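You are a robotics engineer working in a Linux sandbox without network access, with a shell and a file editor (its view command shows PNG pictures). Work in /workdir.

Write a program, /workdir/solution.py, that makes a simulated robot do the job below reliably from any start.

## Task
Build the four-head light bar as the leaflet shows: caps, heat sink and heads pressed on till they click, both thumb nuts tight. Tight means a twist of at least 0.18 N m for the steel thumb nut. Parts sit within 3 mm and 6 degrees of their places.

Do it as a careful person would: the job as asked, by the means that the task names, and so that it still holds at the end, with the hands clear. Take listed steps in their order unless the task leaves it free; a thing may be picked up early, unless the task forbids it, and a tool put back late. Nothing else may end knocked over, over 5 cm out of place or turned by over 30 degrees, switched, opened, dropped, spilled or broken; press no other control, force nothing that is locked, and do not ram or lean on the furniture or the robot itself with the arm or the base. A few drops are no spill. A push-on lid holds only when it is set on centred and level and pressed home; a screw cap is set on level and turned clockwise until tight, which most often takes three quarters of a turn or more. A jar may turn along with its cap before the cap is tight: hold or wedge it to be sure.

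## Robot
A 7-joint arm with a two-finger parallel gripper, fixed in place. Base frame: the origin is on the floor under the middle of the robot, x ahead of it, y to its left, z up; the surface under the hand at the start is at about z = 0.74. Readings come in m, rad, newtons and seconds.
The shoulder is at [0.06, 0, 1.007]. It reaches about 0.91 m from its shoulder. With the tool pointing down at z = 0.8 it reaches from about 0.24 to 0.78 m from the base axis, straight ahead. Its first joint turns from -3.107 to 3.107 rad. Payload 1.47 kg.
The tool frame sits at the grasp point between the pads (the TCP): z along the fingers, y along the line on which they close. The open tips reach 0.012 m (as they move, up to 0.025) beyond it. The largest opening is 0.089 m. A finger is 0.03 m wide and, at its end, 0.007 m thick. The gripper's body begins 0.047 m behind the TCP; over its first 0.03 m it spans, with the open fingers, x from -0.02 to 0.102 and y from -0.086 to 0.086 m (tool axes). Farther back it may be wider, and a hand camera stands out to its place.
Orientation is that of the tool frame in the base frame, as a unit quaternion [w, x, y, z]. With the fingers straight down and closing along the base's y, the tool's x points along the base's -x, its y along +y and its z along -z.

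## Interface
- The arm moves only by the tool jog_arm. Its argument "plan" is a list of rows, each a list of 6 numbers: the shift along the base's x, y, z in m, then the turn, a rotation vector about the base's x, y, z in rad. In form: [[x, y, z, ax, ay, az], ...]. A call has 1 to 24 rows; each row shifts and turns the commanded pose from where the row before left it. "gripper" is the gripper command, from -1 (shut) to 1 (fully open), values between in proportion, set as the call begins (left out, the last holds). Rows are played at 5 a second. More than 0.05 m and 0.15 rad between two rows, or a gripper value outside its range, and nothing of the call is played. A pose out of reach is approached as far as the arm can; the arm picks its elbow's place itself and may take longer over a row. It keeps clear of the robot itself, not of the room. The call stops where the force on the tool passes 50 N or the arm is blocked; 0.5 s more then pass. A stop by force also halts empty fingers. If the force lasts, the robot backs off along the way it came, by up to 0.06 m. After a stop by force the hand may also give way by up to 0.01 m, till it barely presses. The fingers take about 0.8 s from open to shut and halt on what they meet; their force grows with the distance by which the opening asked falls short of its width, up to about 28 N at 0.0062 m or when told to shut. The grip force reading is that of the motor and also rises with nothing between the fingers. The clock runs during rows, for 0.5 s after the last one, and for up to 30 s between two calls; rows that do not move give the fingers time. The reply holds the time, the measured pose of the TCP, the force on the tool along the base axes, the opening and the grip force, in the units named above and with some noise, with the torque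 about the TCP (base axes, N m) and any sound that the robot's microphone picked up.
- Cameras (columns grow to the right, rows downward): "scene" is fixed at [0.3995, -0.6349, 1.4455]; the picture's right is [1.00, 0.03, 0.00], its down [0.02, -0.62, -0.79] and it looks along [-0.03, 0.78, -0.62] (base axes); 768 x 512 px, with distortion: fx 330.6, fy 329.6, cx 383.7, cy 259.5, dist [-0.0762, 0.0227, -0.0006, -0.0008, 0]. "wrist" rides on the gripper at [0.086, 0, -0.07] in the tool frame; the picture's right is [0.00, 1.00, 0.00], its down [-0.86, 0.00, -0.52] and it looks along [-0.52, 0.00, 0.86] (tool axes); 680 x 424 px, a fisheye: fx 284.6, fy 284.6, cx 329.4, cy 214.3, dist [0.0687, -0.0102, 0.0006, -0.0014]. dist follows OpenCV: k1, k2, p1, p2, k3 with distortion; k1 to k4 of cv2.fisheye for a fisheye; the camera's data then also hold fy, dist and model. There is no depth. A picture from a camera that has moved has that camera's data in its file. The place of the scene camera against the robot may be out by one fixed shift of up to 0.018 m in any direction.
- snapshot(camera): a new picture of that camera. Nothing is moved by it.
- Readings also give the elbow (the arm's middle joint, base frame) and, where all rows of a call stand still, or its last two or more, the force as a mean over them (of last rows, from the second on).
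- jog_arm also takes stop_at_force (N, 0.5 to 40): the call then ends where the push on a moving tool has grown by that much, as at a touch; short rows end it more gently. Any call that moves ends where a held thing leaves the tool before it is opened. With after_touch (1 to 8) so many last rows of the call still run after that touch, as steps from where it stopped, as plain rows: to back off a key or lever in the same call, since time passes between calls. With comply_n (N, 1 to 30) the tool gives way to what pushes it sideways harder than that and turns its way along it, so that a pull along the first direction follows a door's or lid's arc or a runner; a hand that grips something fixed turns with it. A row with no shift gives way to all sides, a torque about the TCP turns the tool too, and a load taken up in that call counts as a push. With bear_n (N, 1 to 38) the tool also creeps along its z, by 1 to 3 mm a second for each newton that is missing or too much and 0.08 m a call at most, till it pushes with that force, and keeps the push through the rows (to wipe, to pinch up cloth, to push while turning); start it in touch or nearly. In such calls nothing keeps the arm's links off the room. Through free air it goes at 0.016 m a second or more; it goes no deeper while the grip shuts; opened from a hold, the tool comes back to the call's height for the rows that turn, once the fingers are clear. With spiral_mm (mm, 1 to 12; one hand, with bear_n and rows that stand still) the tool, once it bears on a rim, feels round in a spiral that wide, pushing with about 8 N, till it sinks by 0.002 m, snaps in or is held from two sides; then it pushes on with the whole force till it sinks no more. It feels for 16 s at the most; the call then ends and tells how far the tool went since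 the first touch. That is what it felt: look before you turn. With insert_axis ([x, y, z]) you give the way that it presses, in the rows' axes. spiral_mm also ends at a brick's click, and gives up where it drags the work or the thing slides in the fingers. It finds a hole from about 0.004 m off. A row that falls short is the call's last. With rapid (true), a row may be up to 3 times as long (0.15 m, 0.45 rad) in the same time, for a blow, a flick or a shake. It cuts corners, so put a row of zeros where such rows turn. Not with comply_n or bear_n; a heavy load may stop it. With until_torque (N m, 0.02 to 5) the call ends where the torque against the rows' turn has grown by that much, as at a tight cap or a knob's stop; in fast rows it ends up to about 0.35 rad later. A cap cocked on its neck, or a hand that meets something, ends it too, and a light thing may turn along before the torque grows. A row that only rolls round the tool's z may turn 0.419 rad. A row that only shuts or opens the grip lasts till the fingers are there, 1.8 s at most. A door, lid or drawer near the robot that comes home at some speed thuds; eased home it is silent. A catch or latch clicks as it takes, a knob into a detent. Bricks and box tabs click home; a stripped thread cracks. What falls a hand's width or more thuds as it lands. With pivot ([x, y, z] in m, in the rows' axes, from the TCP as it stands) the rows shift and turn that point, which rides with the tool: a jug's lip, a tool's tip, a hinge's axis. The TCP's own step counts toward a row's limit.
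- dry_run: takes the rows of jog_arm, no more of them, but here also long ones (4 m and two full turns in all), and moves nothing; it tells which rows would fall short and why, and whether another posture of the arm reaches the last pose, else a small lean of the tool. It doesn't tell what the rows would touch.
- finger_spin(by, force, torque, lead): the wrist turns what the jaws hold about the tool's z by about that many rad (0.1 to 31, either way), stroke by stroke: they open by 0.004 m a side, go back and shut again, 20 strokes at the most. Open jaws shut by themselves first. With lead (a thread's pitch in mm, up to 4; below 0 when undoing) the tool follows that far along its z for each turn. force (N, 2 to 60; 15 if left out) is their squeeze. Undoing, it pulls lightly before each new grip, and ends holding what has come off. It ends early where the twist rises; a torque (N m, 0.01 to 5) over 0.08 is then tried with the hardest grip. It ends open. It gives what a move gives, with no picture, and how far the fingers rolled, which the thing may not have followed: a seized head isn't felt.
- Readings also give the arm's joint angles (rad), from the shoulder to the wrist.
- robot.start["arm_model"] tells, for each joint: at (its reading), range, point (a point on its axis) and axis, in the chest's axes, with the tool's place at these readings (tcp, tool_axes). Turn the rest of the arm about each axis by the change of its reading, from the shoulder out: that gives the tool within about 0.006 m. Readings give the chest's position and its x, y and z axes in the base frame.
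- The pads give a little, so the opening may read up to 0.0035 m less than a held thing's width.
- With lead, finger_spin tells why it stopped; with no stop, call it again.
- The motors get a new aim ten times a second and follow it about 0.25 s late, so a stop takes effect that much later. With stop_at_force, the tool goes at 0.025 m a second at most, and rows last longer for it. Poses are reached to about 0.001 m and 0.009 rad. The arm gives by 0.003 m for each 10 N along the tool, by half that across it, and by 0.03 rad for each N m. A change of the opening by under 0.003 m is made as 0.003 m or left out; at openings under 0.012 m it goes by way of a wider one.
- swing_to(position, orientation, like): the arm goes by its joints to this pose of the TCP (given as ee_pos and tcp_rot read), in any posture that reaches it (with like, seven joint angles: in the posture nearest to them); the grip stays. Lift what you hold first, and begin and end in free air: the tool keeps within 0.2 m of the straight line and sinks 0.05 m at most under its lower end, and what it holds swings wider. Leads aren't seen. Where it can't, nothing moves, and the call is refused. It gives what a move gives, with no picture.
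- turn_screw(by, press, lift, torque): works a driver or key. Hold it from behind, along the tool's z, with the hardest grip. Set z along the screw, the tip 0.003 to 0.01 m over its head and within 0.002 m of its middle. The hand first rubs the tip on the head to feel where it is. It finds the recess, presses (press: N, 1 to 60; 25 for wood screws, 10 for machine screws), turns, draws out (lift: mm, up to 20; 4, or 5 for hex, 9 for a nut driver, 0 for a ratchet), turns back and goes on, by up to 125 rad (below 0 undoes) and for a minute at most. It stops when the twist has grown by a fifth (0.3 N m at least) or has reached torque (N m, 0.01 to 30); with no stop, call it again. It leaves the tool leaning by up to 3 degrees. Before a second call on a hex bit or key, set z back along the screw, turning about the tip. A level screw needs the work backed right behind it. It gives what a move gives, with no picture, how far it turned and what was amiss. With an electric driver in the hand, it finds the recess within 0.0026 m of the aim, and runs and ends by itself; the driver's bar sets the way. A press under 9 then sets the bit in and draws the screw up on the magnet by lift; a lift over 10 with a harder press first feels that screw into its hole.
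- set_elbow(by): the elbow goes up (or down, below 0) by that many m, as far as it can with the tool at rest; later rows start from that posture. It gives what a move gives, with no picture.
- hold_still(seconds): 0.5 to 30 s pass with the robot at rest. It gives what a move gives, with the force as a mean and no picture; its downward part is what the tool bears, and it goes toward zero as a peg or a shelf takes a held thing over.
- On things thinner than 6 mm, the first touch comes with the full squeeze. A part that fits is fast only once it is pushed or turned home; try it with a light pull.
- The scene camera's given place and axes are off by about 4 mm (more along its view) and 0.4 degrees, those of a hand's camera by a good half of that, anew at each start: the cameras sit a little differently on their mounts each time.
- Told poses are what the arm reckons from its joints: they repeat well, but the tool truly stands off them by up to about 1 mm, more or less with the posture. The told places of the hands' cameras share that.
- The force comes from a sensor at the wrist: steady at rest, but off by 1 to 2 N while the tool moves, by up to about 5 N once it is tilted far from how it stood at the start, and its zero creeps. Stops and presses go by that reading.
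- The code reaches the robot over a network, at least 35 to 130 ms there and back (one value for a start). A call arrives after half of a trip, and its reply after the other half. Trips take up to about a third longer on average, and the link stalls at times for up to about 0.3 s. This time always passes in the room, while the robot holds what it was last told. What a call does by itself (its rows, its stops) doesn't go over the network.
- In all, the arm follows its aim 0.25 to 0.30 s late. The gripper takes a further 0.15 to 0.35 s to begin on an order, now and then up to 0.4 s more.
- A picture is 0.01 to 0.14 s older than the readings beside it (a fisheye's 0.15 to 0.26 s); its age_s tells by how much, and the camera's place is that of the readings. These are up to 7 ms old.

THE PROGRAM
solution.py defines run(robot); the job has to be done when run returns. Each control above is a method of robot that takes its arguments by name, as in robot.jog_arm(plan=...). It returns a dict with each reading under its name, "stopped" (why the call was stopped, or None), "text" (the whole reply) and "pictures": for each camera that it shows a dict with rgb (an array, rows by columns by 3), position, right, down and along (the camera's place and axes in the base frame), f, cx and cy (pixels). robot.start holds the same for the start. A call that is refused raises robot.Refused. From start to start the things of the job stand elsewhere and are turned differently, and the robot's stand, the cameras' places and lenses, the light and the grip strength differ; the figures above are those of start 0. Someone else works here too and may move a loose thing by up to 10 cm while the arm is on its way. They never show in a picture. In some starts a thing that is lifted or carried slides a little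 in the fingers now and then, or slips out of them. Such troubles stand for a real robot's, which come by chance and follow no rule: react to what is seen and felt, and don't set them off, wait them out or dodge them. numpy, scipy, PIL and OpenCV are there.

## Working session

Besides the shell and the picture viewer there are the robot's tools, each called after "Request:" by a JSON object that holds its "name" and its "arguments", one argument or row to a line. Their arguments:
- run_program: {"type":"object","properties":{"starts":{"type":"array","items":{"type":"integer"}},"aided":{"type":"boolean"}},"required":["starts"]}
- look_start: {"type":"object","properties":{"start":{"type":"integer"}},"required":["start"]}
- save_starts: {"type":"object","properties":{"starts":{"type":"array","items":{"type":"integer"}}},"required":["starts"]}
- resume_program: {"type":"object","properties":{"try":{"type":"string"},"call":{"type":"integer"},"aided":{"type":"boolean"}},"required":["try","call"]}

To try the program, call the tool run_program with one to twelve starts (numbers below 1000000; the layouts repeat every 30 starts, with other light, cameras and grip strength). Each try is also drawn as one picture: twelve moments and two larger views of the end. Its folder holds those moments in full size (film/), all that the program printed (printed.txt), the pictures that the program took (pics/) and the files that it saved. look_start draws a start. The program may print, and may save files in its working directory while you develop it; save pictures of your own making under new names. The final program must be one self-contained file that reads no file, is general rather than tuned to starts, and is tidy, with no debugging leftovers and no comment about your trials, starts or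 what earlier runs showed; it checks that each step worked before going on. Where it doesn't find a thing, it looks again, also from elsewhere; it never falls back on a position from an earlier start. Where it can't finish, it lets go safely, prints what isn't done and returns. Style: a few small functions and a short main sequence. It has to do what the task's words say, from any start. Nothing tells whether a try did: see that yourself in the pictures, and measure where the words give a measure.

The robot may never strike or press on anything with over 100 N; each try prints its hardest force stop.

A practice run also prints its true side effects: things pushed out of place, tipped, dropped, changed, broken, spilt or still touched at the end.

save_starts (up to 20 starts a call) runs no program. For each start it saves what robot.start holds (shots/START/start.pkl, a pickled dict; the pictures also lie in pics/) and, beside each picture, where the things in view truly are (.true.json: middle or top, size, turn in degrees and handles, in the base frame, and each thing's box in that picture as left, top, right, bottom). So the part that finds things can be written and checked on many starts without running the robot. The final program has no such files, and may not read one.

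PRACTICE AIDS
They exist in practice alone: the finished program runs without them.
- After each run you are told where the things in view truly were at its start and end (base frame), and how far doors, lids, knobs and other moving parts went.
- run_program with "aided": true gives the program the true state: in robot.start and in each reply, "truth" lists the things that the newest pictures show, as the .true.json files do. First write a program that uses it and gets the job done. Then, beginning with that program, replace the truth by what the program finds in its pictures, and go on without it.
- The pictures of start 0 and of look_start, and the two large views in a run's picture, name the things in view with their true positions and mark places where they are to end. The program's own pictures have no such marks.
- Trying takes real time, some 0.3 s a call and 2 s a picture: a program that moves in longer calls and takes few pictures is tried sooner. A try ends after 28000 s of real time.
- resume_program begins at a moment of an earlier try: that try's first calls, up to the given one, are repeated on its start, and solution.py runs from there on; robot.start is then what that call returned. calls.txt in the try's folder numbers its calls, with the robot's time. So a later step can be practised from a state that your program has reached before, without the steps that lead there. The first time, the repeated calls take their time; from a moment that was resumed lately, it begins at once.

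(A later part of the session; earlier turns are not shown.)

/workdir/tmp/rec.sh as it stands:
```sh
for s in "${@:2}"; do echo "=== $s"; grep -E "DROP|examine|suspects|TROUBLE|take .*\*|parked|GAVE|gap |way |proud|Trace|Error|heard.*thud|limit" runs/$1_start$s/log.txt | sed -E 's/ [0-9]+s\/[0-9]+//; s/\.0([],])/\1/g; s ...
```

```bash
cd /workdir; for s in 169 170 171 172 177; do bash tmp/rec.sh 021 $s | cut -c1-150 | head -5; done; bash tmp/rec.sh 021 167 174 176 | cut -c1-170; grep -E "take|hover|close|stock" runs/021_start176/log.txt | cut -c1-200 | head -8
```

```text
=== 169
#50 DROP cover 62
#57 TROUBLE the cover slipped out
#127 examine cover [-1,62,10] [(0.19,[20,32,31],97,*)] TRUE [3,207,36] 180
#151 suspects cover [(0.2,[3,212,3])]
=== 170
#48 DROP cover 75
#53 TROUBLE the cover slipped out
#123 examine cover [8,76,10] [(0.07,[12,92,61],52,*)] TRUE [6,203,35] 180
#147 suspects cover [(0.35,[6,207,2])]
=== 171
#48 DROP cover 88
#53 TROUBLE the cover slipped out
#123 examine cover [-13,88,10] [(0.16,[-29,44,67],98,*)] TRUE [-10,216,35] 180
#147 suspects cover [(0.18,[-13,203,31])]
=== 172
#50 DROP cover 100
#57 TROUBLE the cover slipped out
#142 suspects sleeve [(0.43,[218,41,95]),(0.42,[-53,262,12]),(0.35,[179,-1,90]),(0.33,[-177,2,86])]
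#151 examine sleeve [218,41,95] [(0.34,[205,43,99],88,*)] TRUE [-137,247,14] 0
=== 177
#49 DROP cover 53
#54 TROUBLE the cover slipped out
#124 examine cover [-1,53,10] [(0.18,[13,32,31],97,*)] TRUE [2,168,35] 180
#148 suspects cover [(0.29,[1,168,4])]
=== 167
#53 DROP cover -25
#58 TROUBLE the cover slipped out
#143 suspects cap [(-0.13,[200,28,95]),(-0.15,[68,33,52]),(-0.16,[6,33,52]),(-0.16,[226,6,93])]
#152 examine cap [200,28,95] [(-0.26,[216,-7,113],103,*)] 
#161 examine cap [68,33,50] [(-0.22,[91,31,52],98,*),(0.3,[104,37,82],0,*)] 
#170 examine cap [6,33,50] [(-0.27,[28,28,53],108,*)] 
#179 examine cap [226,6,95] [(-0.22,[238,15,96],85,*)] 
#188 examine cap [-104,37,89] [(-0.42,[-112,43,37],90,*),(0.3,[-104,37,81],0,*)] 
#197 examine cap [-104,-37,89] [(-0.53,[-111,-57,50],61,*),(0.3,[-104,-37,82],0,*)] 
#206 examine cap [104,37,89] [(-0.34,[114,30,47],103,*),(0.3,[104,37,82],0,*)] 
#215 examine cap [104,-37,89] [(-0.42,[65,-32,57],121,*),(0.3,[104,-37,79],0,*)] 
#224 examine cover [-12,-25,50] [(0.57,[-13,-40,76],45,*),(0.3,[0,0,72],0,*)] TRUE [-12,-39,76] 45
#224 take cap* [103.55,37,75,0,0] w 14 play 8 lean 0 skew 0 cost 1.8 rest [0,0,0.03]
#231 gap 0
#232 TROUBLE the fingers didn't get hold of the cap
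#302 examine cap [104,37,89] [(-0.3,[127,27,50],98,*),(0.3,[104,37,82],0,*)] 
#326 suspects cap [(-0.08,[-225,31,92]),(-0.14,[-199,30,92]),(-0.14,[185,30,91]),(-0.14,[139,45,47])]
#335 examine cap [-225,31,95] [(-0.28,[-225,43,86],96,*)] 
#344 examine cap [-199,30,95] [(-0.27,[-227,33,91],88,*)] 
#353 examine cap [185,30,50] [(-0.24,[195,41,93],96,*)] 
#362 examine cap [139,45,50] [(-0.26,[145,30,50],100,*),(0.3,[104,37,77],0,*)] 
#371 examine cap [-104,37,89] [(-0.44,[-88,28,45],110,*),(0.3,[-104,37,79],0,*)] 
#380 examine cap [-104,-37,89] [(-0.52,[-112,-56,48],65,*),(0.3,[-104,-37,82],0,*)] 
#389 examine cap [104,37,89] [(-0.3,[118,29,50],112,*),(0.3,[104,37,82],0,*)] 
#398 examine cap [104,-37,89] [(-0.53,[131,-47,51],62,*),(0.3,[104,-37,82],0,*)] 
#407 examine cover [-13,-40,50] [(0.56,[-13,-40,76],45,*)] TRUE [-12,-39,76] 45
#407 take cap* [-103.55,37,72.5,0,0] w 14 play 8 lean 0 skew 0 cost 1.77 rest [0,0,0.03]
#416 gap 0
#417 TROUBLE the fingers didn't get hold of the cap
#417 GAVE UP a cover could not be fitted
=== 174
#53 DROP motor bar
#58 TROUBLE the motor slipped out
#128 examine motor [-55,26,50] [(0.35,[-64,61,63],103,*)] TRUE [-63,62,62] 108
#152 suspects motor [(0.45,[-61,52,65]),(0.16,[91,34,63]),(0.15,[-46,66,76]),(0.13,[-22,75,99])]
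#161 examine motor [-61,52,10] [(0.34,[-64,61,62],107,*)] TRUE [-63,62,62] 108
#170 examine motor [91,34,50] [(0.02,[124,47,64],164,*),(0.3,[104,0,59],0,*)] TRUE [-63,62,62] 108
#179 examine motor [-46,66,10] [(0.23,[-63,66,59],99,*)] TRUE [-63,62,62] 108
#188 examine motor [-22,75,63] [(0.09,[-59,75,79],86,*)] TRUE [-63,62,62] 108
#197 examine motor [-104,0,50] [(0.01,[-122,18,72],37,*),(0.3,[-104,0,57],0,*)] TRUE [-63,62,62] 108
#206 examine motor [104,0,50] [(-0.01,[89,8,70],44,*),(0.3,[104,0,59],0,*)] TRUE [-63,62,62] 108
#206 take motor* [-63.03,44.59,67.18,0.05,1.34] w 49.5 play 8 lean -0.45 skew 0 cost 4.79 rest [1.27,1,0.03]
#214 gap 44.8
#215 TROUBLE the fingers didn't get hold of the motor
#285 examine motor [-64,61,10] [(0.37,[-62,60,60],109,*)] TRUE [-63,61,62] 108
#309 suspects motor [(0.4,[-64,52,66]),(0.22,[-96,64,78]),(0.21,[-44,69,78]),(0.14,[140,37,56])]
#318 examine motor [-64,52,10] [(0.36,[-67,64,61],102,*)] TRUE [-63,61,62] 108
#327 examine motor [-96,64,10] [(0.23,[-63,60,61],108,*)] TRUE [-63,61,62] 108
#336 examine motor [-44,69,10] [(0.22,[-64,73,74],83,*)] TRUE [-63,61,62] 108
#345 examine motor [140,37,50] [(0.01,[118,48,63],167,*)] TRUE [-63,61,62] 108
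#354 examine motor [-104,0,50] [(0.03,[-128,-15,67],53,*),(0.3,[-104,0,57],0,*)] TRUE [-63,61,62] 108
#363 examine motor [104,0,50] [(-0.02,[89,9,73],45,*),(0.3,[104,0,57],0,*)] TRUE [-63,61,62] 108
#363 take motor* [-103.55,0,40.2,1.57,0] w 44 play 8 lean -0.15 skew 0 cost 2.3 rest [0,-0.15,0.03]
#372 gap 4.1
#373 TROUBLE the fingers didn't get hold of the motor
#373 GAVE UP a motor could not be fitted
=== 176
#93 suspects sleeve [(0.85,[-146,-199,14]),(0.45,[-180,16,94]),(0.38,[205,-32,100]),(0.37,[-225,32,96])]
#102 examine sleeve [-146,-199,10] [(0.92,[-146,-198,14],0,*),(0.97,[-146,-198,14],0,-)] TRUE [-147,-198,14] 0
#116 parked at [-480.91,-109.82,-0,-0.64,0]
#121 TROUBLE the motor is no longer where it was
#205 suspects sleeve [(0.69,[-473,-120,20]),(0.46,[-146,-198,13]),(0.43,[-496,-111,20]),(0.37,[226,34,93])]
#214 examine sleeve [-473,-120,10] [(0.68,[-467,-117,22],22,*)] TRUE [-147,-198,14] 0
#223 examine motor [-472,-116,48] [(0.22,[-474,-118,22],12,*)] TRUE [-472,-116,17] 0
#247 suspects motor [(0.18,[-210,7,105]),(0.13,[-81,-14,65]),(0.12,[-3,27,58]),(0.12,[-66,28,58])]
#256 examine motor [-210,7,95] [(0.06,[-204,3,126],86,*)] TRUE [-472,-116,17] 0
#265 examine motor [-81,-14,50] [(0.05,[-82,-11,68],105,*),(0.3,[-104,-0,57],0,*)] TRUE [-472,-116,17] 0
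#274 examine motor [-3,27,50] [(0.03,[-1,35,56],175,*)] TRUE [-472,-116,17] 0
#283 examine motor [-66,28,50] [(0.06,[-94,32,85],83,*)] TRUE [-472,-116,17] 0
#292 examine motor [-104,-0,50] [(0.12,[-124,-7,74],101,*),(0.3,[-104,-0,57],0,*)] TRUE [-472,-116,17] 0
#301 examine motor [104,-0,50] [(-0.01,[87,15,74],42,*),(0.3,[104,0,57],0,*)] TRUE [-472,-116,17] 0
#301 take sleeve* [-462.07,-118.18,9.5,-2.8,0.38] w 15 play 8 lean 0 skew 0 cost 1.14 rest [0.19,0.35,0.03]
#305 way [-0.17,0.65,15.32]
#307 TROUBLE something is in the hand's way
#377 examine sleeve [-467,-117,10] [(0.72,[-472,-114,20],12,*)] TRUE [-147,-198,14] 0
#386 examine motor [-472,-116,45] [(0.47,[-473,-117,20],12,*)] TRUE [-472,-116,17] 0
#395 examine motor [-104,-0,50] [(0.04,[-127,6,85],94,*),(0.3,[-104,-0,57],0,*)] TRUE [-472,-116,17] 0
#419 suspects motor [(0.33,[-460,-110,29]),(0.14,[-182,-3,109]),(0.14,[140,27,58]),(0.13,[207,11,107])]
#428 examine motor [-460,-110,10] [(0.36,[-474,-118,23],18,*)] TRUE [-472,-116,17] 0
#437 examine motor [-182,-3,50] [(0.02,[-167,5,84],81,*)] TRUE [-472,-116,17] 0
#446 examine motor [140,27,50] [(-0.02,[116,30,86],84,*)] TRUE [-472,-116,17] 0
#455 examine motor [207,11,95] [(0.05,[209,-2,99],180,*)] TRUE [-472,-116,17] 0
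#464 examine motor [-104,-0,50] [(0.07,[-122,-6,68],85,*),(0.3,[-104,-0,57],0,*)] TRUE [-472,-116,17] 0
#473 examine motor [104,-0,50] [(0.03,[111,18,56],175,*),(0.3,[104,0,57],0,*)] TRUE [-472,-116,17] 0
#473 take motor* [-474.84,-120.37,2.72,2.5,0.2] w 44 play 8 lean 0 skew 0 cost 2.65 rest [0,0,0.04]
#485 parked at [-330.44,39.75,6.26,2.18,0.02]
#498 examine motor [-331,40,10] [(0.75,[-328,42,17],4,*),(0.8,[-327,42,17],0,-)] TRUE [-328,42,17] 0
#498 take sleeve* [-473.04,-111.52,6.59,-1.89,0.21] w 15 play 8 lean 0 skew 0 cost 1.07 rest [0.1,-0.2,0.03]
#507 gap 0
#508 TROUBLE the fingers didn't get hold of the sleeve
#508 GAVE UP a motor could not be fitted
#102 180s/661 stock cover [21, 162] (0.86, 0.83); peg strip [-105, -105] (0.86, 0.78); leaflet [-9, 373] (0.58, 0.93); motor [-459, 118] (0.82, 1.0); thumb nut [-216, -149] (0.82, 0.98); thumb nut [20
#102 180s/670 take motor [-459.11, 118.36, -0.0, 0.16, 0.0] w 44 play 20 lean 0.45 skew -0.55 cost 2.25 rest [0.0, 0.45, 0.04]
#105 196s/687 hover [0.01, -0.15, -0.0] -0.00228 0.984
#110 205s/700 close [0.43, -0.17, -0.0] 0.000413 0.882
#117 218s/719 take motor [-480.86, -109.98, 0.0, -0.63, 0.0] w 44 play 6 lean 0 skew 0 cost 7.66e-05 rest [0.0, 0.0, 0.05]
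#121 223s/725 hover [0.93, -0.4, 0.0] -0.0128 0.266
#301 568s/1533 stock cover [21, 162] (0.87, 0.91); thumb nut [-216, -149] (0.83, 0.99); thumb nut [203, -127] (0.81, 0.99); motor [-312, 168] (0.8, 0.99); sleeve [-289, -160] (0.71, 0.99); sleeve [20,
#301 568s/1550 take sleeve* [-462.07, -118.18, 9.5, -2.8, 0.38] w 15 play 8 lean 0 skew 0 cost 1.14 rest [0.19, 0.35, 0.03]
```

```bash
cd /workdir && python - <<'EOF'
import glob,re
for f in sorted(glob.glob('runs/019_*/log.txt')+glob.glob('runs/02[01]_*/log.txt')):
    for l in open(f):
        m=re.search(r'examine (.*?) \[.*?\] (\[\(.*\)\]) TRUE (\[.*?\]) (\S+)',l)
        if m:
            o=eval(m[2]); t=eval(m[3])
            if len(o)>1 and o[1][3] and abs(o[1][1][0]-t[0])<5 and abs(o[1][1][1]-t[1])<5: print(f[5:17],m[1],o,t,m[4])
EOF
```

```text
019_start139 board [(0.75, [0.0, -0.0, 54.0], 3, True), (0.8, [-0.0, 0.0, 54.0], 0, True)] [1.0, -1.0, 54.0] 0
019_start139 heat sink [(0.26, [-7.0, 2.0, 71.0], 147, True), (0.4, [-0.0, 0.0, 62.0], 0, True)] [1.0, -1.0, 62.0] 0
019_start139 heat sink [(0.36, [-0.0, -0.0, 63.0], 2, True), (0.4, [-0.0, 0.0, 63.0], 0, True)] [1.0, -1.0, 62.0] 0
019_start142 heat sink [(0.25, [-1.0, 1.0, 62.0], 0, True), (0.4, [0.0, -0.0, 61.0], 0, True)] [-1.0, 1.0, 61.0] 0
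019_start142 heat sink [(0.33, [-0.0, 1.0, 62.0], 1, True), (0.4, [0.0, -0.0, 61.0], 0, True)] [-1.0, 1.0, 61.0] 0
019_start143 cover [(-0.19, [21.0, 13.0, 117.0], 0, True), (0.77, [0.0, 0.0, 73.0], 0, True)] [-0.0, 0.0, 72.0] 0
019_start145 cap [(0.81, [-103.0, -37.0, 78.0], 4, True), (0.82, [-104.0, -37.0, 79.0], 0, True)] [-102.0, -37.0, 77.0] 0
019_start145 heat sink [(0.43, [5.0, -2.0, 74.0], 93, True), (0.4, [-0.0, 0.0, 61.0], 0, True)] [0.0, 3.0, 66.0] 72
019_start145 heat sink [(0.56, [0.0, 4.0, 73.0], 95, True), (0.4, [-0.0, 0.0, 63.0], 0, True)] [0.0, 3.0, 66.0] 72
020_start147 sleeve [(0.7, [103.0, -37.0, 54.0], 1, True), (0.71, [104.0, -37.0, 54.0], 0, True)] [102.0, -37.0, 54.0] 0
020_start158 cover [(-0.3, [17.0, -4.0, 222.0], 147, True), (0.59, [-0.0, 0.0, 72.0], 0, True)] [1.0, 0.0, 71.0] 0
```

```bash
cd /workdir; ls src tmp | head -100; wc -l src/*; cat tmp/build.sh
```

```text
src:
a_geom.py
b_view.py
c_arm.py
d_models.py
e_find.py
f_stray.py
g_plan.py
h_work.py

tmp:
bars.pkl
base.py
build.sh
cal21.pkl
cam.py
case_123_-101.pkl
case_123_-154.pkl
case_126_-78.pkl
case_129_-63.pkl
case_129_-83.pkl
case_132_-82.pkl
case_132_83.pkl
case_133_17.pkl
case_133_172.pkl
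d0.py
d1.py
d2.py
d3.py
d4.py
d5.py
d6.py
d7.py
dev.py
dims.pkl
dims.py
drops.py
e1.py
e2.py
e3.py
e4.py
e5.py
exp_cov.py
exp_drop.py
exp_rec.py
found30.pkl
found32.pkl
found35.pkl
found37.pkl
found38.pkl
found41.pkl
found42.pkl
found45.pkl
found47.pkl
found54.pkl
found58.pkl
found59.pkl
l.png
l0.png
l1.png
l2.png
l3.png
l4.png
l42.png
l5.png
lib.py
m1.py
m_parts.py
m_phys.py
m_scene0.png
m_scene1.png
m_survey.py
m_wrist0.png
m_wrist1.png
mem.txt
mont.py
o1.txt
o2.txt
p1.py
p2.py
p3.py
p4.py
pfit.py
q1.py
q2.py
q3.py
q4.py
rec.sh
s1.py
s10.py
s11.py
s12.py
s13.py
s14.py
s15.py
s16.py
s17.py
s18.py
s19.py
s2.py
   95 src/a_geom.py
  179 src/b_view.py
  196 src/c_arm.py
  212 src/d_models.py
  218 src/e_find.py
  212 src/f_stray.py
  290 src/g_plan.py
  436 src/h_work.py
 1838 total
#!/bin/bash
# build.sh dev [resume_state] | build.sh final
cd /workdir
if [ "$1" = final ]; then cat src/[a-y]_*.py | grep -v '#DEV$' > solution.py
else cat src/[a-y]_*.py tmp/dev.py > solution.py; [ -n "$2" ] && echo "RESUME='$2'" >> solution.py; fi
python -c "import ast;ast.parse(open('/workdir/solution.py').read())"
```

```bash
cd /workdir; cat src/h_work*
```

```text
# ---------------------------------------------------------------- getting about

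def above_all(bench, T):
    """T, raised till the hand is over everything but the leaflet."""
    return shifted(T, max(0.0, bench.ceiling - apply(T, bench.body())[:, 2].min()) * UP)


def swing_room(bench, goal):
    """The hand's least headroom on a swing to the goal."""
    arm, relief, body = bench.arm, bench.relief(0.015), bench.body()
    end = arm.posture(goal)
    if end is None:
        raise Trouble("a place is out of reach")
    return min(relief.headroom(apply(arm.forward(joints)[0], body)) for joints in np.linspace(arm.joints, end, 25)[2:-2])


def lift_clear(bench):
    height = above_all(bench, bench.arm.tool)[2, 3] - bench.arm.tcp[2]
    if height > 0.003:
        bench.arm.rise(height)


def travel(bench, goal):
    """Bring the empty hand over the goal, by way of two nearer and higher places if something is between."""
    arm = bench.arm
    lift_clear(bench)
    over = above_all(bench, goal)
    if swing_room(bench, over) < 0.008:
        note("detour", swing_room(bench, over))  #DEV
        for bearing, distance, z, lean_x, lean_y, roll in [arm.polar(arm.tool), arm.polar(over)]:
            arm.swing_to(arm.from_polar(bearing, min(distance, 0.5), z + 0.05, lean_x, lean_y, roll))
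    arm.swing_to(over)


def check_grip(bench):
    if bench.arm.gap < (bench.held.grip.width - 4.5) * MM:
        thing = bench.carried
        note("slip", rel(bench, thing.pose))  #DEV
        bench.held = None
        bench.loose.append(Thing(thing.kind, thing.pose, astray=True))
        raise Trouble(f"the {thing.kind.name} slipped out")


def carry(bench, goal):
    """Bring the held thing over the goal, low and without haste, so that a fall does it no harm."""
    stopped = bench.arm.through(low_path(bench, goal), 0.024)
    check_grip(bench)
    if stopped and apart(bench.arm.tcp, goal[:3, 3]) > 0.01:
        raise Trouble(f"the arm was stopped on its way: {stopped}")


def approach(arm, goal):
    """Go to a goal near by as exactly as the arm can, feeling for anything in the way. Tells if it got there."""
    if arm.line_to(goal, 0.01, stop_at_force=5):
        return arm.tcp[2] - goal[2, 3] < 0.0025
    for _ in range(2):
        if apart(arm.tcp, goal[:3, 3]) > 0.0004:
            arm.jog([0.6 * step_between(arm.tool, goal)])
    return True


# ---------------------------------------------------------------- looking round

def locate_bar(arm, view):
    """The bar's pose, and close pictures of it that also show how the camera sits on the hand."""
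    bar, share = spot_bar(view)
    for bearing in (0, 0.6, -0.6, 1.2, -1.2):
        if share < 0.5:
            arm.swing_to(arm.from_polar(bearing, 0.5, 1.2, 0, -0.5))
            bar, share = spot_bar(arm.look(MAX_GAP))
    if share < 0.5:
        raise Trouble("the bar is not to be seen")
    views = []
    for quarter in (0, 2, 1):
        arm.swing_to(arm.aimed_at(apply(bar, 0.06 * UP), yaw_of(bar) + quarter * TURN / 4, 0, 0.22))
        views.append(arm.look())
    bar, arm.mount = calibrate(views, bar, arm.mount)
    return bar, views


def viewpoint(arm, spot, distance):
    """A tool pose within reach from which the camera looks down on a spot of the bench."""
    bearing, out = arm.polar(pose(spot))[:2]
    bearing, out, *rest = arm.polar(arm.aimed_at(spot, bearing, np.clip(1.5 * (out - 0.35), 0.1, 0.5), distance))
    return arm.from_polar(bearing, np.clip(out, 0.32, 0.76), *rest)


def pictures_of(bench, spots, distance):
    views = []
    for spot in spots:
        goal = viewpoint(bench.arm, spot, distance)
        if bench.arm.posture(above_all(bench, goal)) is not None:
            travel(bench, goal)
        views.append(bench.arm.look(MAX_GAP))
    return views


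def tour(bench):
    """Pictures of the whole bench, each time from slightly different places."""
    offset = (0, 0.05, -0.05)[bench.surveys % 3]
    bench.surveys += 1
    spots = [(way * (x + offset), y, 0) for y, way in ((-0.13, 1), (0.17, -1)) for x in np.linspace(-0.46, 0.46, 5)]
    return pictures_of(bench, apply(bench.bar, spots), 0.33)


def seated(bench, kind):
    """Parts of this kind as they would be if they had fallen into their free places."""
    seat = kind.seat
    return [Thing(kind, bench.bar @ upright(MM * np.array([*place, height]), seat.yaw), astray=True)
            for place in bench.free_places(kind) for height in np.linspace(seat.home, seat.entered, 5)]


def suspects(bench, kind, views):
    """Spots at which a lost part may be, by these pictures and closer ones of the bar."""
    spots = [(way * x, y, 0.05) for y, way in ((-0.04, 1), (0.08, -1)) for x in (-0.2, -0.07, 0.07, 0.2)]
    views = views[-10:] + pictures_of(bench, apply(bench.bar, spots), 0.22)
    chart = Chart(bench.bar, AREA, 0.004)
    spots = np.array([chart.place(*cell)[:3, 3] for cell in np.argwhere(chart.filled(views, "part", 0.007) > 0.5)])
    explained = Relief(bench.bar, solids_of(t for t in bench.loose if t.kind is not STRIP), 0.008)
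    spots = [spot for spot in spots[explained.gaps(spots + MM * UP) > 0] if bench.inland(spot) > 0.008]
    results = search_for(views, kind, bench.bar, bench.things).results(np.array(spots), 100000)
    distinct = []
    for things, count in (([thing for _, thing in results], 4), (seated(bench, kind), 8)):
        for thing in things:
            if len(distinct) < count and all(apart(thing.middle, other) > 0.02 for other in distinct):
                distinct.append(thing.middle)
    note("suspects", kind.name, [(round(float(s), 2), np.round(rel(bench, pose(t.middle))[:3]).tolist()) for s, t in results if any(apart(t.middle, d) < 1e-6 for d in distinct)])  #DEV
    yield from distinct


def examine(bench, kind, spot):
    """The ways in which close pictures may show a part at this spot, each with its score."""
    spot = spot + (0.01 - bench.relief(0).headroom([spot])) * UP
    around = apply(upright(spot, yaw_of(bench.bar)), [(0.07, 0, 0), (-0.05, 0.06, 0), (-0.05, -0.06, 0)])
    views = pictures_of(bench, around, max(0.2, 0.7 * kind.size))
    search = search_for(views, kind, bench.bar, bench.things)
    score, stray = search.results(spot + skin(box(32, 32, 0, 0), 0.002), 20000)[0]
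    options = [(score, stray)]
    fallen_in = [thing for thing in seated(bench, kind) if apart(thing.middle, spot) < 0.04]
    if fallen_in:
        ratings = search.ratings(fallen_in)
        options.append((max(0.3, ratings.max() + 0.1), fallen_in[ratings.argmax()]))
    if score < 0.45 or stray.pose[2, 2] > 0.95:
        options += [(max(score, 0.7) + 0.05, thing) for _, thing in guesses(views, kind, bench.bar, bench.things)
                    if apart(thing.middle, spot) < 0.03]
    note("examine", kind.name, np.round(rel(bench, pose(spot))[:3]), [(round(float(s), 2), np.round(rel(bench, pose(t.middle))[:3]).tolist(), round(math.degrees(math.acos(min(1, t.pose[2, 2])))), t.astray) for s, t in options[:1] + sorted(options[1:], key=lambda o: -o[0])[:1]], truth_near(bench, kind, spot))  #DEV
    return options


def failures_at(bench, thing):
    return sum(apart(T[:, 3], thing.middle) < 0.025 for T in bench.failed)


def find(bench, kind, spots):
    """Look closely at these spots till the part shows clearly, and note how it lies. Tells if it did."""
    best, found = 0.25, None
    for spot in spots:
        for score, thing in examine(bench, kind, spot):
            if score - 0.15 * failures_at(bench, thing) > best:
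                best, found = score - 0.15 * failures_at(bench, thing), thing
        if best > 0.55:
            break
    if found:
        bench.loose.append(found)
    return bool(found)


def parts_left(bench):
    return [kind for kind in PARTS for _ in bench.free_places(kind)]


def missing(bench):
    return list((Counter(parts_left(bench)) - Counter(thing.kind for thing in bench.loose)).elements())


def take_stock(bench, views):
    """Find all loose things anew: look again if one is missing, and closer at what has moved."""
    def unchanged(thing):
        return not failures_at(bench, thing) and any(
            old.kind is thing.kind and not old.astray and apart(old.middle, thing.middle) < 0.008 for old in before)

    before = bench.loose
    scenery = [thing for thing in before if not thing.kind.seat]
    bench.loose = detect(views, bench.bar, bench.fitted + scenery) + scenery
    if len(bench.loose) < len(parts_left(bench)) + 2:
        note("short", stock(bench))  #DEV
        views = views + tour(bench)
        bench.loose = detect(views, bench.bar, bench.fitted + scenery) + scenery
    bench.outline = bench_outline(views, bench.bar)
    moved = [thing for thing in bench.loose if before and thing.kind.seat and not unchanged(thing)]
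    bench.loose = [thing for thing in bench.loose if thing not in moved]
    for kind in missing(bench):
        hints = [hint.middle for hint in moved + [old for old in before if old.astray] if hint.kind is kind
                 and all(apart(hint.middle, thing.middle) > 0.01 for thing in bench.loose if thing.kind is kind)]
        find(bench, kind, itertools.chain(hints, suspects(bench, kind, views)))
    note("stock", stock(bench))  #DEV


# ---------------------------------------------------------------- handling

def sight(thing, view):
    """Correct an upright thing's pose by a picture from over it."""
    seen, share = refit(thing, [view], thing.kind.reaches)
    note("hover", (seen.middle - thing.middle) / MM, wrap(yaw_of(seen.pose) - yaw_of(thing.pose)), share)  #DEV
    if share < 0.35:
        raise Trouble(f"the {thing.kind.name} is no longer where it was")
    thing.pose = seen.pose


def check_between_fingers(thing, view):
    seen, share = refit(thing, [view], (4, 2, 2))
    note("close", (seen.middle - thing.middle) / MM, wrap(yaw_of(seen.pose) - yaw_of(thing.pose)), share)  #DEV
    if share < 0.12 or share > 0.45 and apart(seen.middle, thing.middle) > 0.003:
        raise Trouble(f"the {thing.kind.name} is no longer where it was")


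def take(bench, grasp):
    """Look at a thing from over it, go down and close the fingers on it."""
    arm, thing, grip = bench.arm, grasp.thing, grasp.grip
    note("take", thing.kind.name + "*" * thing.astray, rel(bench, thing.pose), "w", grip.width, "play", grip.play, "lean", grasp.lean, "skew", grasp.skew, "cost", grasp.cost, "rest", np.array(resting(grasp)))  #DEV
    travel(bench, grasp.pose)
    if not thing.astray:
        sight(thing, arm.look(MAX_GAP))
    bench.failed.append(grasp.pose)
    arm.line_to(above_all(bench, grasp.pose), gap=min(grip.open_gap, MAX_GAP))
    arm.jog([STILL])
    if not approach(arm, grasp.pose):
        note("way", (arm.tcp - grasp.pose[:3, 3]) / MM); arm.look()  #DEV
        raise Trouble("something is in the hand's way")
    if not thing.astray:
        check_between_fingers(thing, arm.look())
    if thing.astray: arm.look()  #DEV
    arm.set_gap(0)
    if not -4.5 < arm.gap / MM - grip.width < 2.5:
        note("gap", arm.gap / MM)  #DEV
        arm.set_gap(min(grip.open_gap, MAX_GAP))
        raise Trouble(f"the fingers didn't get hold of the {thing.kind.name}")
    note("gripped", arm.gap / MM, apply(inverse(grasp.pose), arm.tcp) / MM)  #DEV
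    grasp.tool = grasp.tool @ pose(apply(inverse(grasp.pose), arm.tcp) * (1, 0, 1))
    bench.held = grasp
    bench.loose.remove(thing)
    bench.failed.pop()


def follow_slide(bench):
    """See how far the held thing has slid down in the fingers."""
    view, kind = bench.arm.look(), bench.held.thing.kind
    check_grip(bench)
    taken = bench.arm.tool @ inverse(bench.held.tool)
    fits = [fit([view], kind.look, shifted(taken, -depth * UP), [0, 0, 0.002, 0, 0, 0], (4, 2, 2))
            for depth in np.arange(0, 2 * kind.middle[2] - bench.held.grip.tip * MM, 0.003)]
    share, slide = max((share * (1.25 if T is fits[0][0] else 1), (taken - T)[2, 3]) for T, share in fits)
    note("slide", slide / MM, share)  #DEV
    bench.held.slide = slide if slide > 0.0015 and share > 0.25 else 0.0


def let_go(bench):
    """Open the fingers a little. Gives the thing that they held."""
    thing, grip = bench.carried, bench.held.grip
    bench.arm.set_gap(min((grip.width + 8) * MM, MAX_GAP))
    bench.held = None
    return thing


def put_down(bench):
    """Set the held thing down on a free part of the bench, or else where it came from."""
    arm, grasp, kind = bench.arm, bench.held, bench.held.thing.kind
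    goal = parking(bench, grasp)
    goal = grasp.pose if goal is None else goal
    note("park", rel(bench, goal @ inverse(grasp.tool)), arm.polar(goal))  #DEV
    carry(bench, goal)
    approach(arm, shifted(goal, 0.008 * UP))
    arm.sink(arm.tcp[2] - goal[2, 3] + 0.006, 4)
    check_grip(bench)
    note("parked at", rel(bench, bench.carried.pose))  #DEV
    if grasp.thing.astray: arm.look()  #DEV
    off, spot = arm.tcp - goal[:3, 3], let_go(bench).middle
    if not grasp.thing.astray and (norm(off) < 0.006 or kind is COVER):
        bench.loose.append(Thing(kind, shifted(goal, off * (1, 1, 0)) @ inverse(grasp.tool)))
    elif not find(bench, kind, [spot]):
        raise Trouble(f"the {kind.name} didn't stay where it was put")


def fetch(bench, kind):
    """Take a part of this kind so that it can be fitted, after moving strays and what hinders."""
    for _ in range(8):
        things = [thing for thing in bench.loose if thing.kind is kind]
        if not things:
            raise Trouble(f"no {kind.name} is to be seen")
        grasp = parking_grasp(bench, [t for t in bench.loose if t.astray and t.kind in SMALL_PARTS])
        if not grasp:
            grasp = fitting_grasp(bench, things)
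            if grasp:
                return take(bench, grasp)
            grasp = parking_grasp(bench, [thing for thing in things if not thing.astray])
        if not grasp:
            break
        take(bench, grasp)
        put_down(bench)
    bench.failed.clear()
    raise Trouble(f"the hand can't get at the {kind.name}")


# ---------------------------------------------------------------- fitting

def insert(bench, place):
    """Lower the held part into its guides, feeling round for them if it lands on their rim."""
    arm, grasp, clicks = bench.arm, bench.held, bench.arm.clicks
    seat = grasp.thing.kind.seat

    def over(clearance, twist=0.0):
        T = seat_pose(bench.bar, grasp, place, seat.rim + clearance + grasp.slide / MM)
        return T @ upright((0, 0, 0), twist) @ grasp.tool

    def foot():
        return (bench.carried.pose - bench.bar)[2, 3] / MM

    carry(bench, over(20))
    follow_slide(bench)
    for twist in (0, 0.015, -0.015):
        if approach(arm, over(3, twist)):
            arm.sink((foot() - seat.home + 3) * MM, 5)
        note("sunk", rel(bench, bench.carried.pose, place))  #DEV
        check_grip(bench)
        if foot() < seat.rim + 10 and (foot() > seat.entered or grasp.slide and arm.clicks == clicks):
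            arm.jog([STILL] * 3, bear_n=6, spiral_mm=4)
            note("spiral", rel(bench, bench.carried.pose, place))  #DEV
        if arm.clicks > clicks:
            return
        if apart(arm.tcp, over(0)[:, 3]) > 0.008:
            break
        if foot() > seat.entered:
            follow_slide(bench)
        if foot() < seat.entered:
            if seat.clicks or foot() > seat.home + 1.5:
                arm.sink((foot() - seat.home + 8) * MM, 19 if seat.clicks else 10, step=0.001)
                note("pushed", rel(bench, bench.carried.pose, place))  #DEV
            return
        arm.rise(max(0.004, (seat.rim + 4 - foot()) * MM), step=0.01)
    raise Trouble(f"the {grasp.thing.kind.name} doesn't go into its place")


def tighten(arm):
    """Screw the nut down. Tells if it got tight."""
    for _ in range(4):
        reply = arm.read(arm.robot.finger_spin(by=24, force=15, torque=0.3, lead=1))
        if "torque asked for" in (reply["stopped"] or ""):
            return True
    return False


def press_on(arm, thing, force):
    """Press on a fitted part with the finger tips. Gives how far it then stands proud."""
    gap, top = MM * np.array(thing.kind.seat.press)
    goal = pointing_down(apply(thing.pose, (top + tip_depth(gap)) * UP), yaw_of(arm.tool))
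    arm.rise(goal[2, 3] + 0.016 - arm.tcp[2], step=0.015)
    arm.set_gap(gap)
    arm.line_to(shifted(goal, 0.014 * UP), 0.02)
    arm.sink(0.018 + force * 0.0003, force)
    return arm.tcp[2] - goal[2, 3]


def install(bench, kind):
    """Fetch a part, fit it at the nearest free place and check that it is home."""
    arm, seat = bench.arm, kind.seat
    fetch(bench, kind)
    place = min(bench.free_places(kind), key=lambda p: apart(p, apply(inverse(bench.bar), arm.tcp) / MM))
    clicks = arm.clicks
    insert(bench, place)
    thing = Thing(kind, seat_pose(bench.bar, bench.held, place, seat.home - seat.thread))
    tight = tighten(arm) if seat.thread else True
    let_go(bench)
    proud = press_on(arm, thing, 32 if seat.clicks else 4) if arm.clicks == clicks else 0.0
    note("proud", kind.name, proud / MM, "clicks", arm.clicks - clicks)  #DEV
    if not (arm.clicks > clicks if seat.clicks else tight and abs(proud) < 0.0025):
        bench.loose.append(Thing(kind, thing.pose, astray=True))
        raise Trouble(f"the {kind.name} isn't home")
    bench.fitted.append(thing)


def recover(bench):
    """Put down what the hand holds, and look at the bench anew."""
    if bench.held:
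        put_down(bench)
    take_stock(bench, tour(bench))


def persist(bench, kind):
    for attempt in range(8):
        try:
            if attempt:
                recover(bench)
            return install(bench, kind)
        except Trouble as trouble:
            print(f"A setback: {trouble}.")
            note("TROUBLE", trouble)  #DEV
    raise Trouble(f"a {kind.name} could not be fitted")


def prepare(robot):
    arm = Arm(robot)
    bar, views = locate_bar(arm, arm.view(robot.start))
    bench = Bench(arm, [Thing(BAR, bar)])
    views += tour(bench)
    bench.fitted[0].pose, arm.mount = calibrate(views, bar, arm.mount)
    take_stock(bench, views)
    return bench


def withdraw(bench):
    """Let go of what the hand still holds, as low as it gets, and take the hand away."""
    if bench.held:
        try:
            put_down(bench)
        except Trouble:
            if bench.held:
                bench.arm.sink(0.15, 4, step=0.004)
                let_go(bench)
    lift_clear(bench)
    bench.arm.rise(0.04)


def run(robot):
    try:
        bench = prepare(robot)
    except Trouble as trouble:
        print(f"Nothing is done: {trouble}.")
        return
    try:
        for kind in parts_left(bench):
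            checkpoint(bench)  #DEV
            persist(bench, kind)
        print("The light bar is built.")
    except Trouble as trouble:
        print(f"Stopped: {trouble}. Not fitted:", ", ".join(kind.name for kind in parts_left(bench)))
    withdraw(bench)
```

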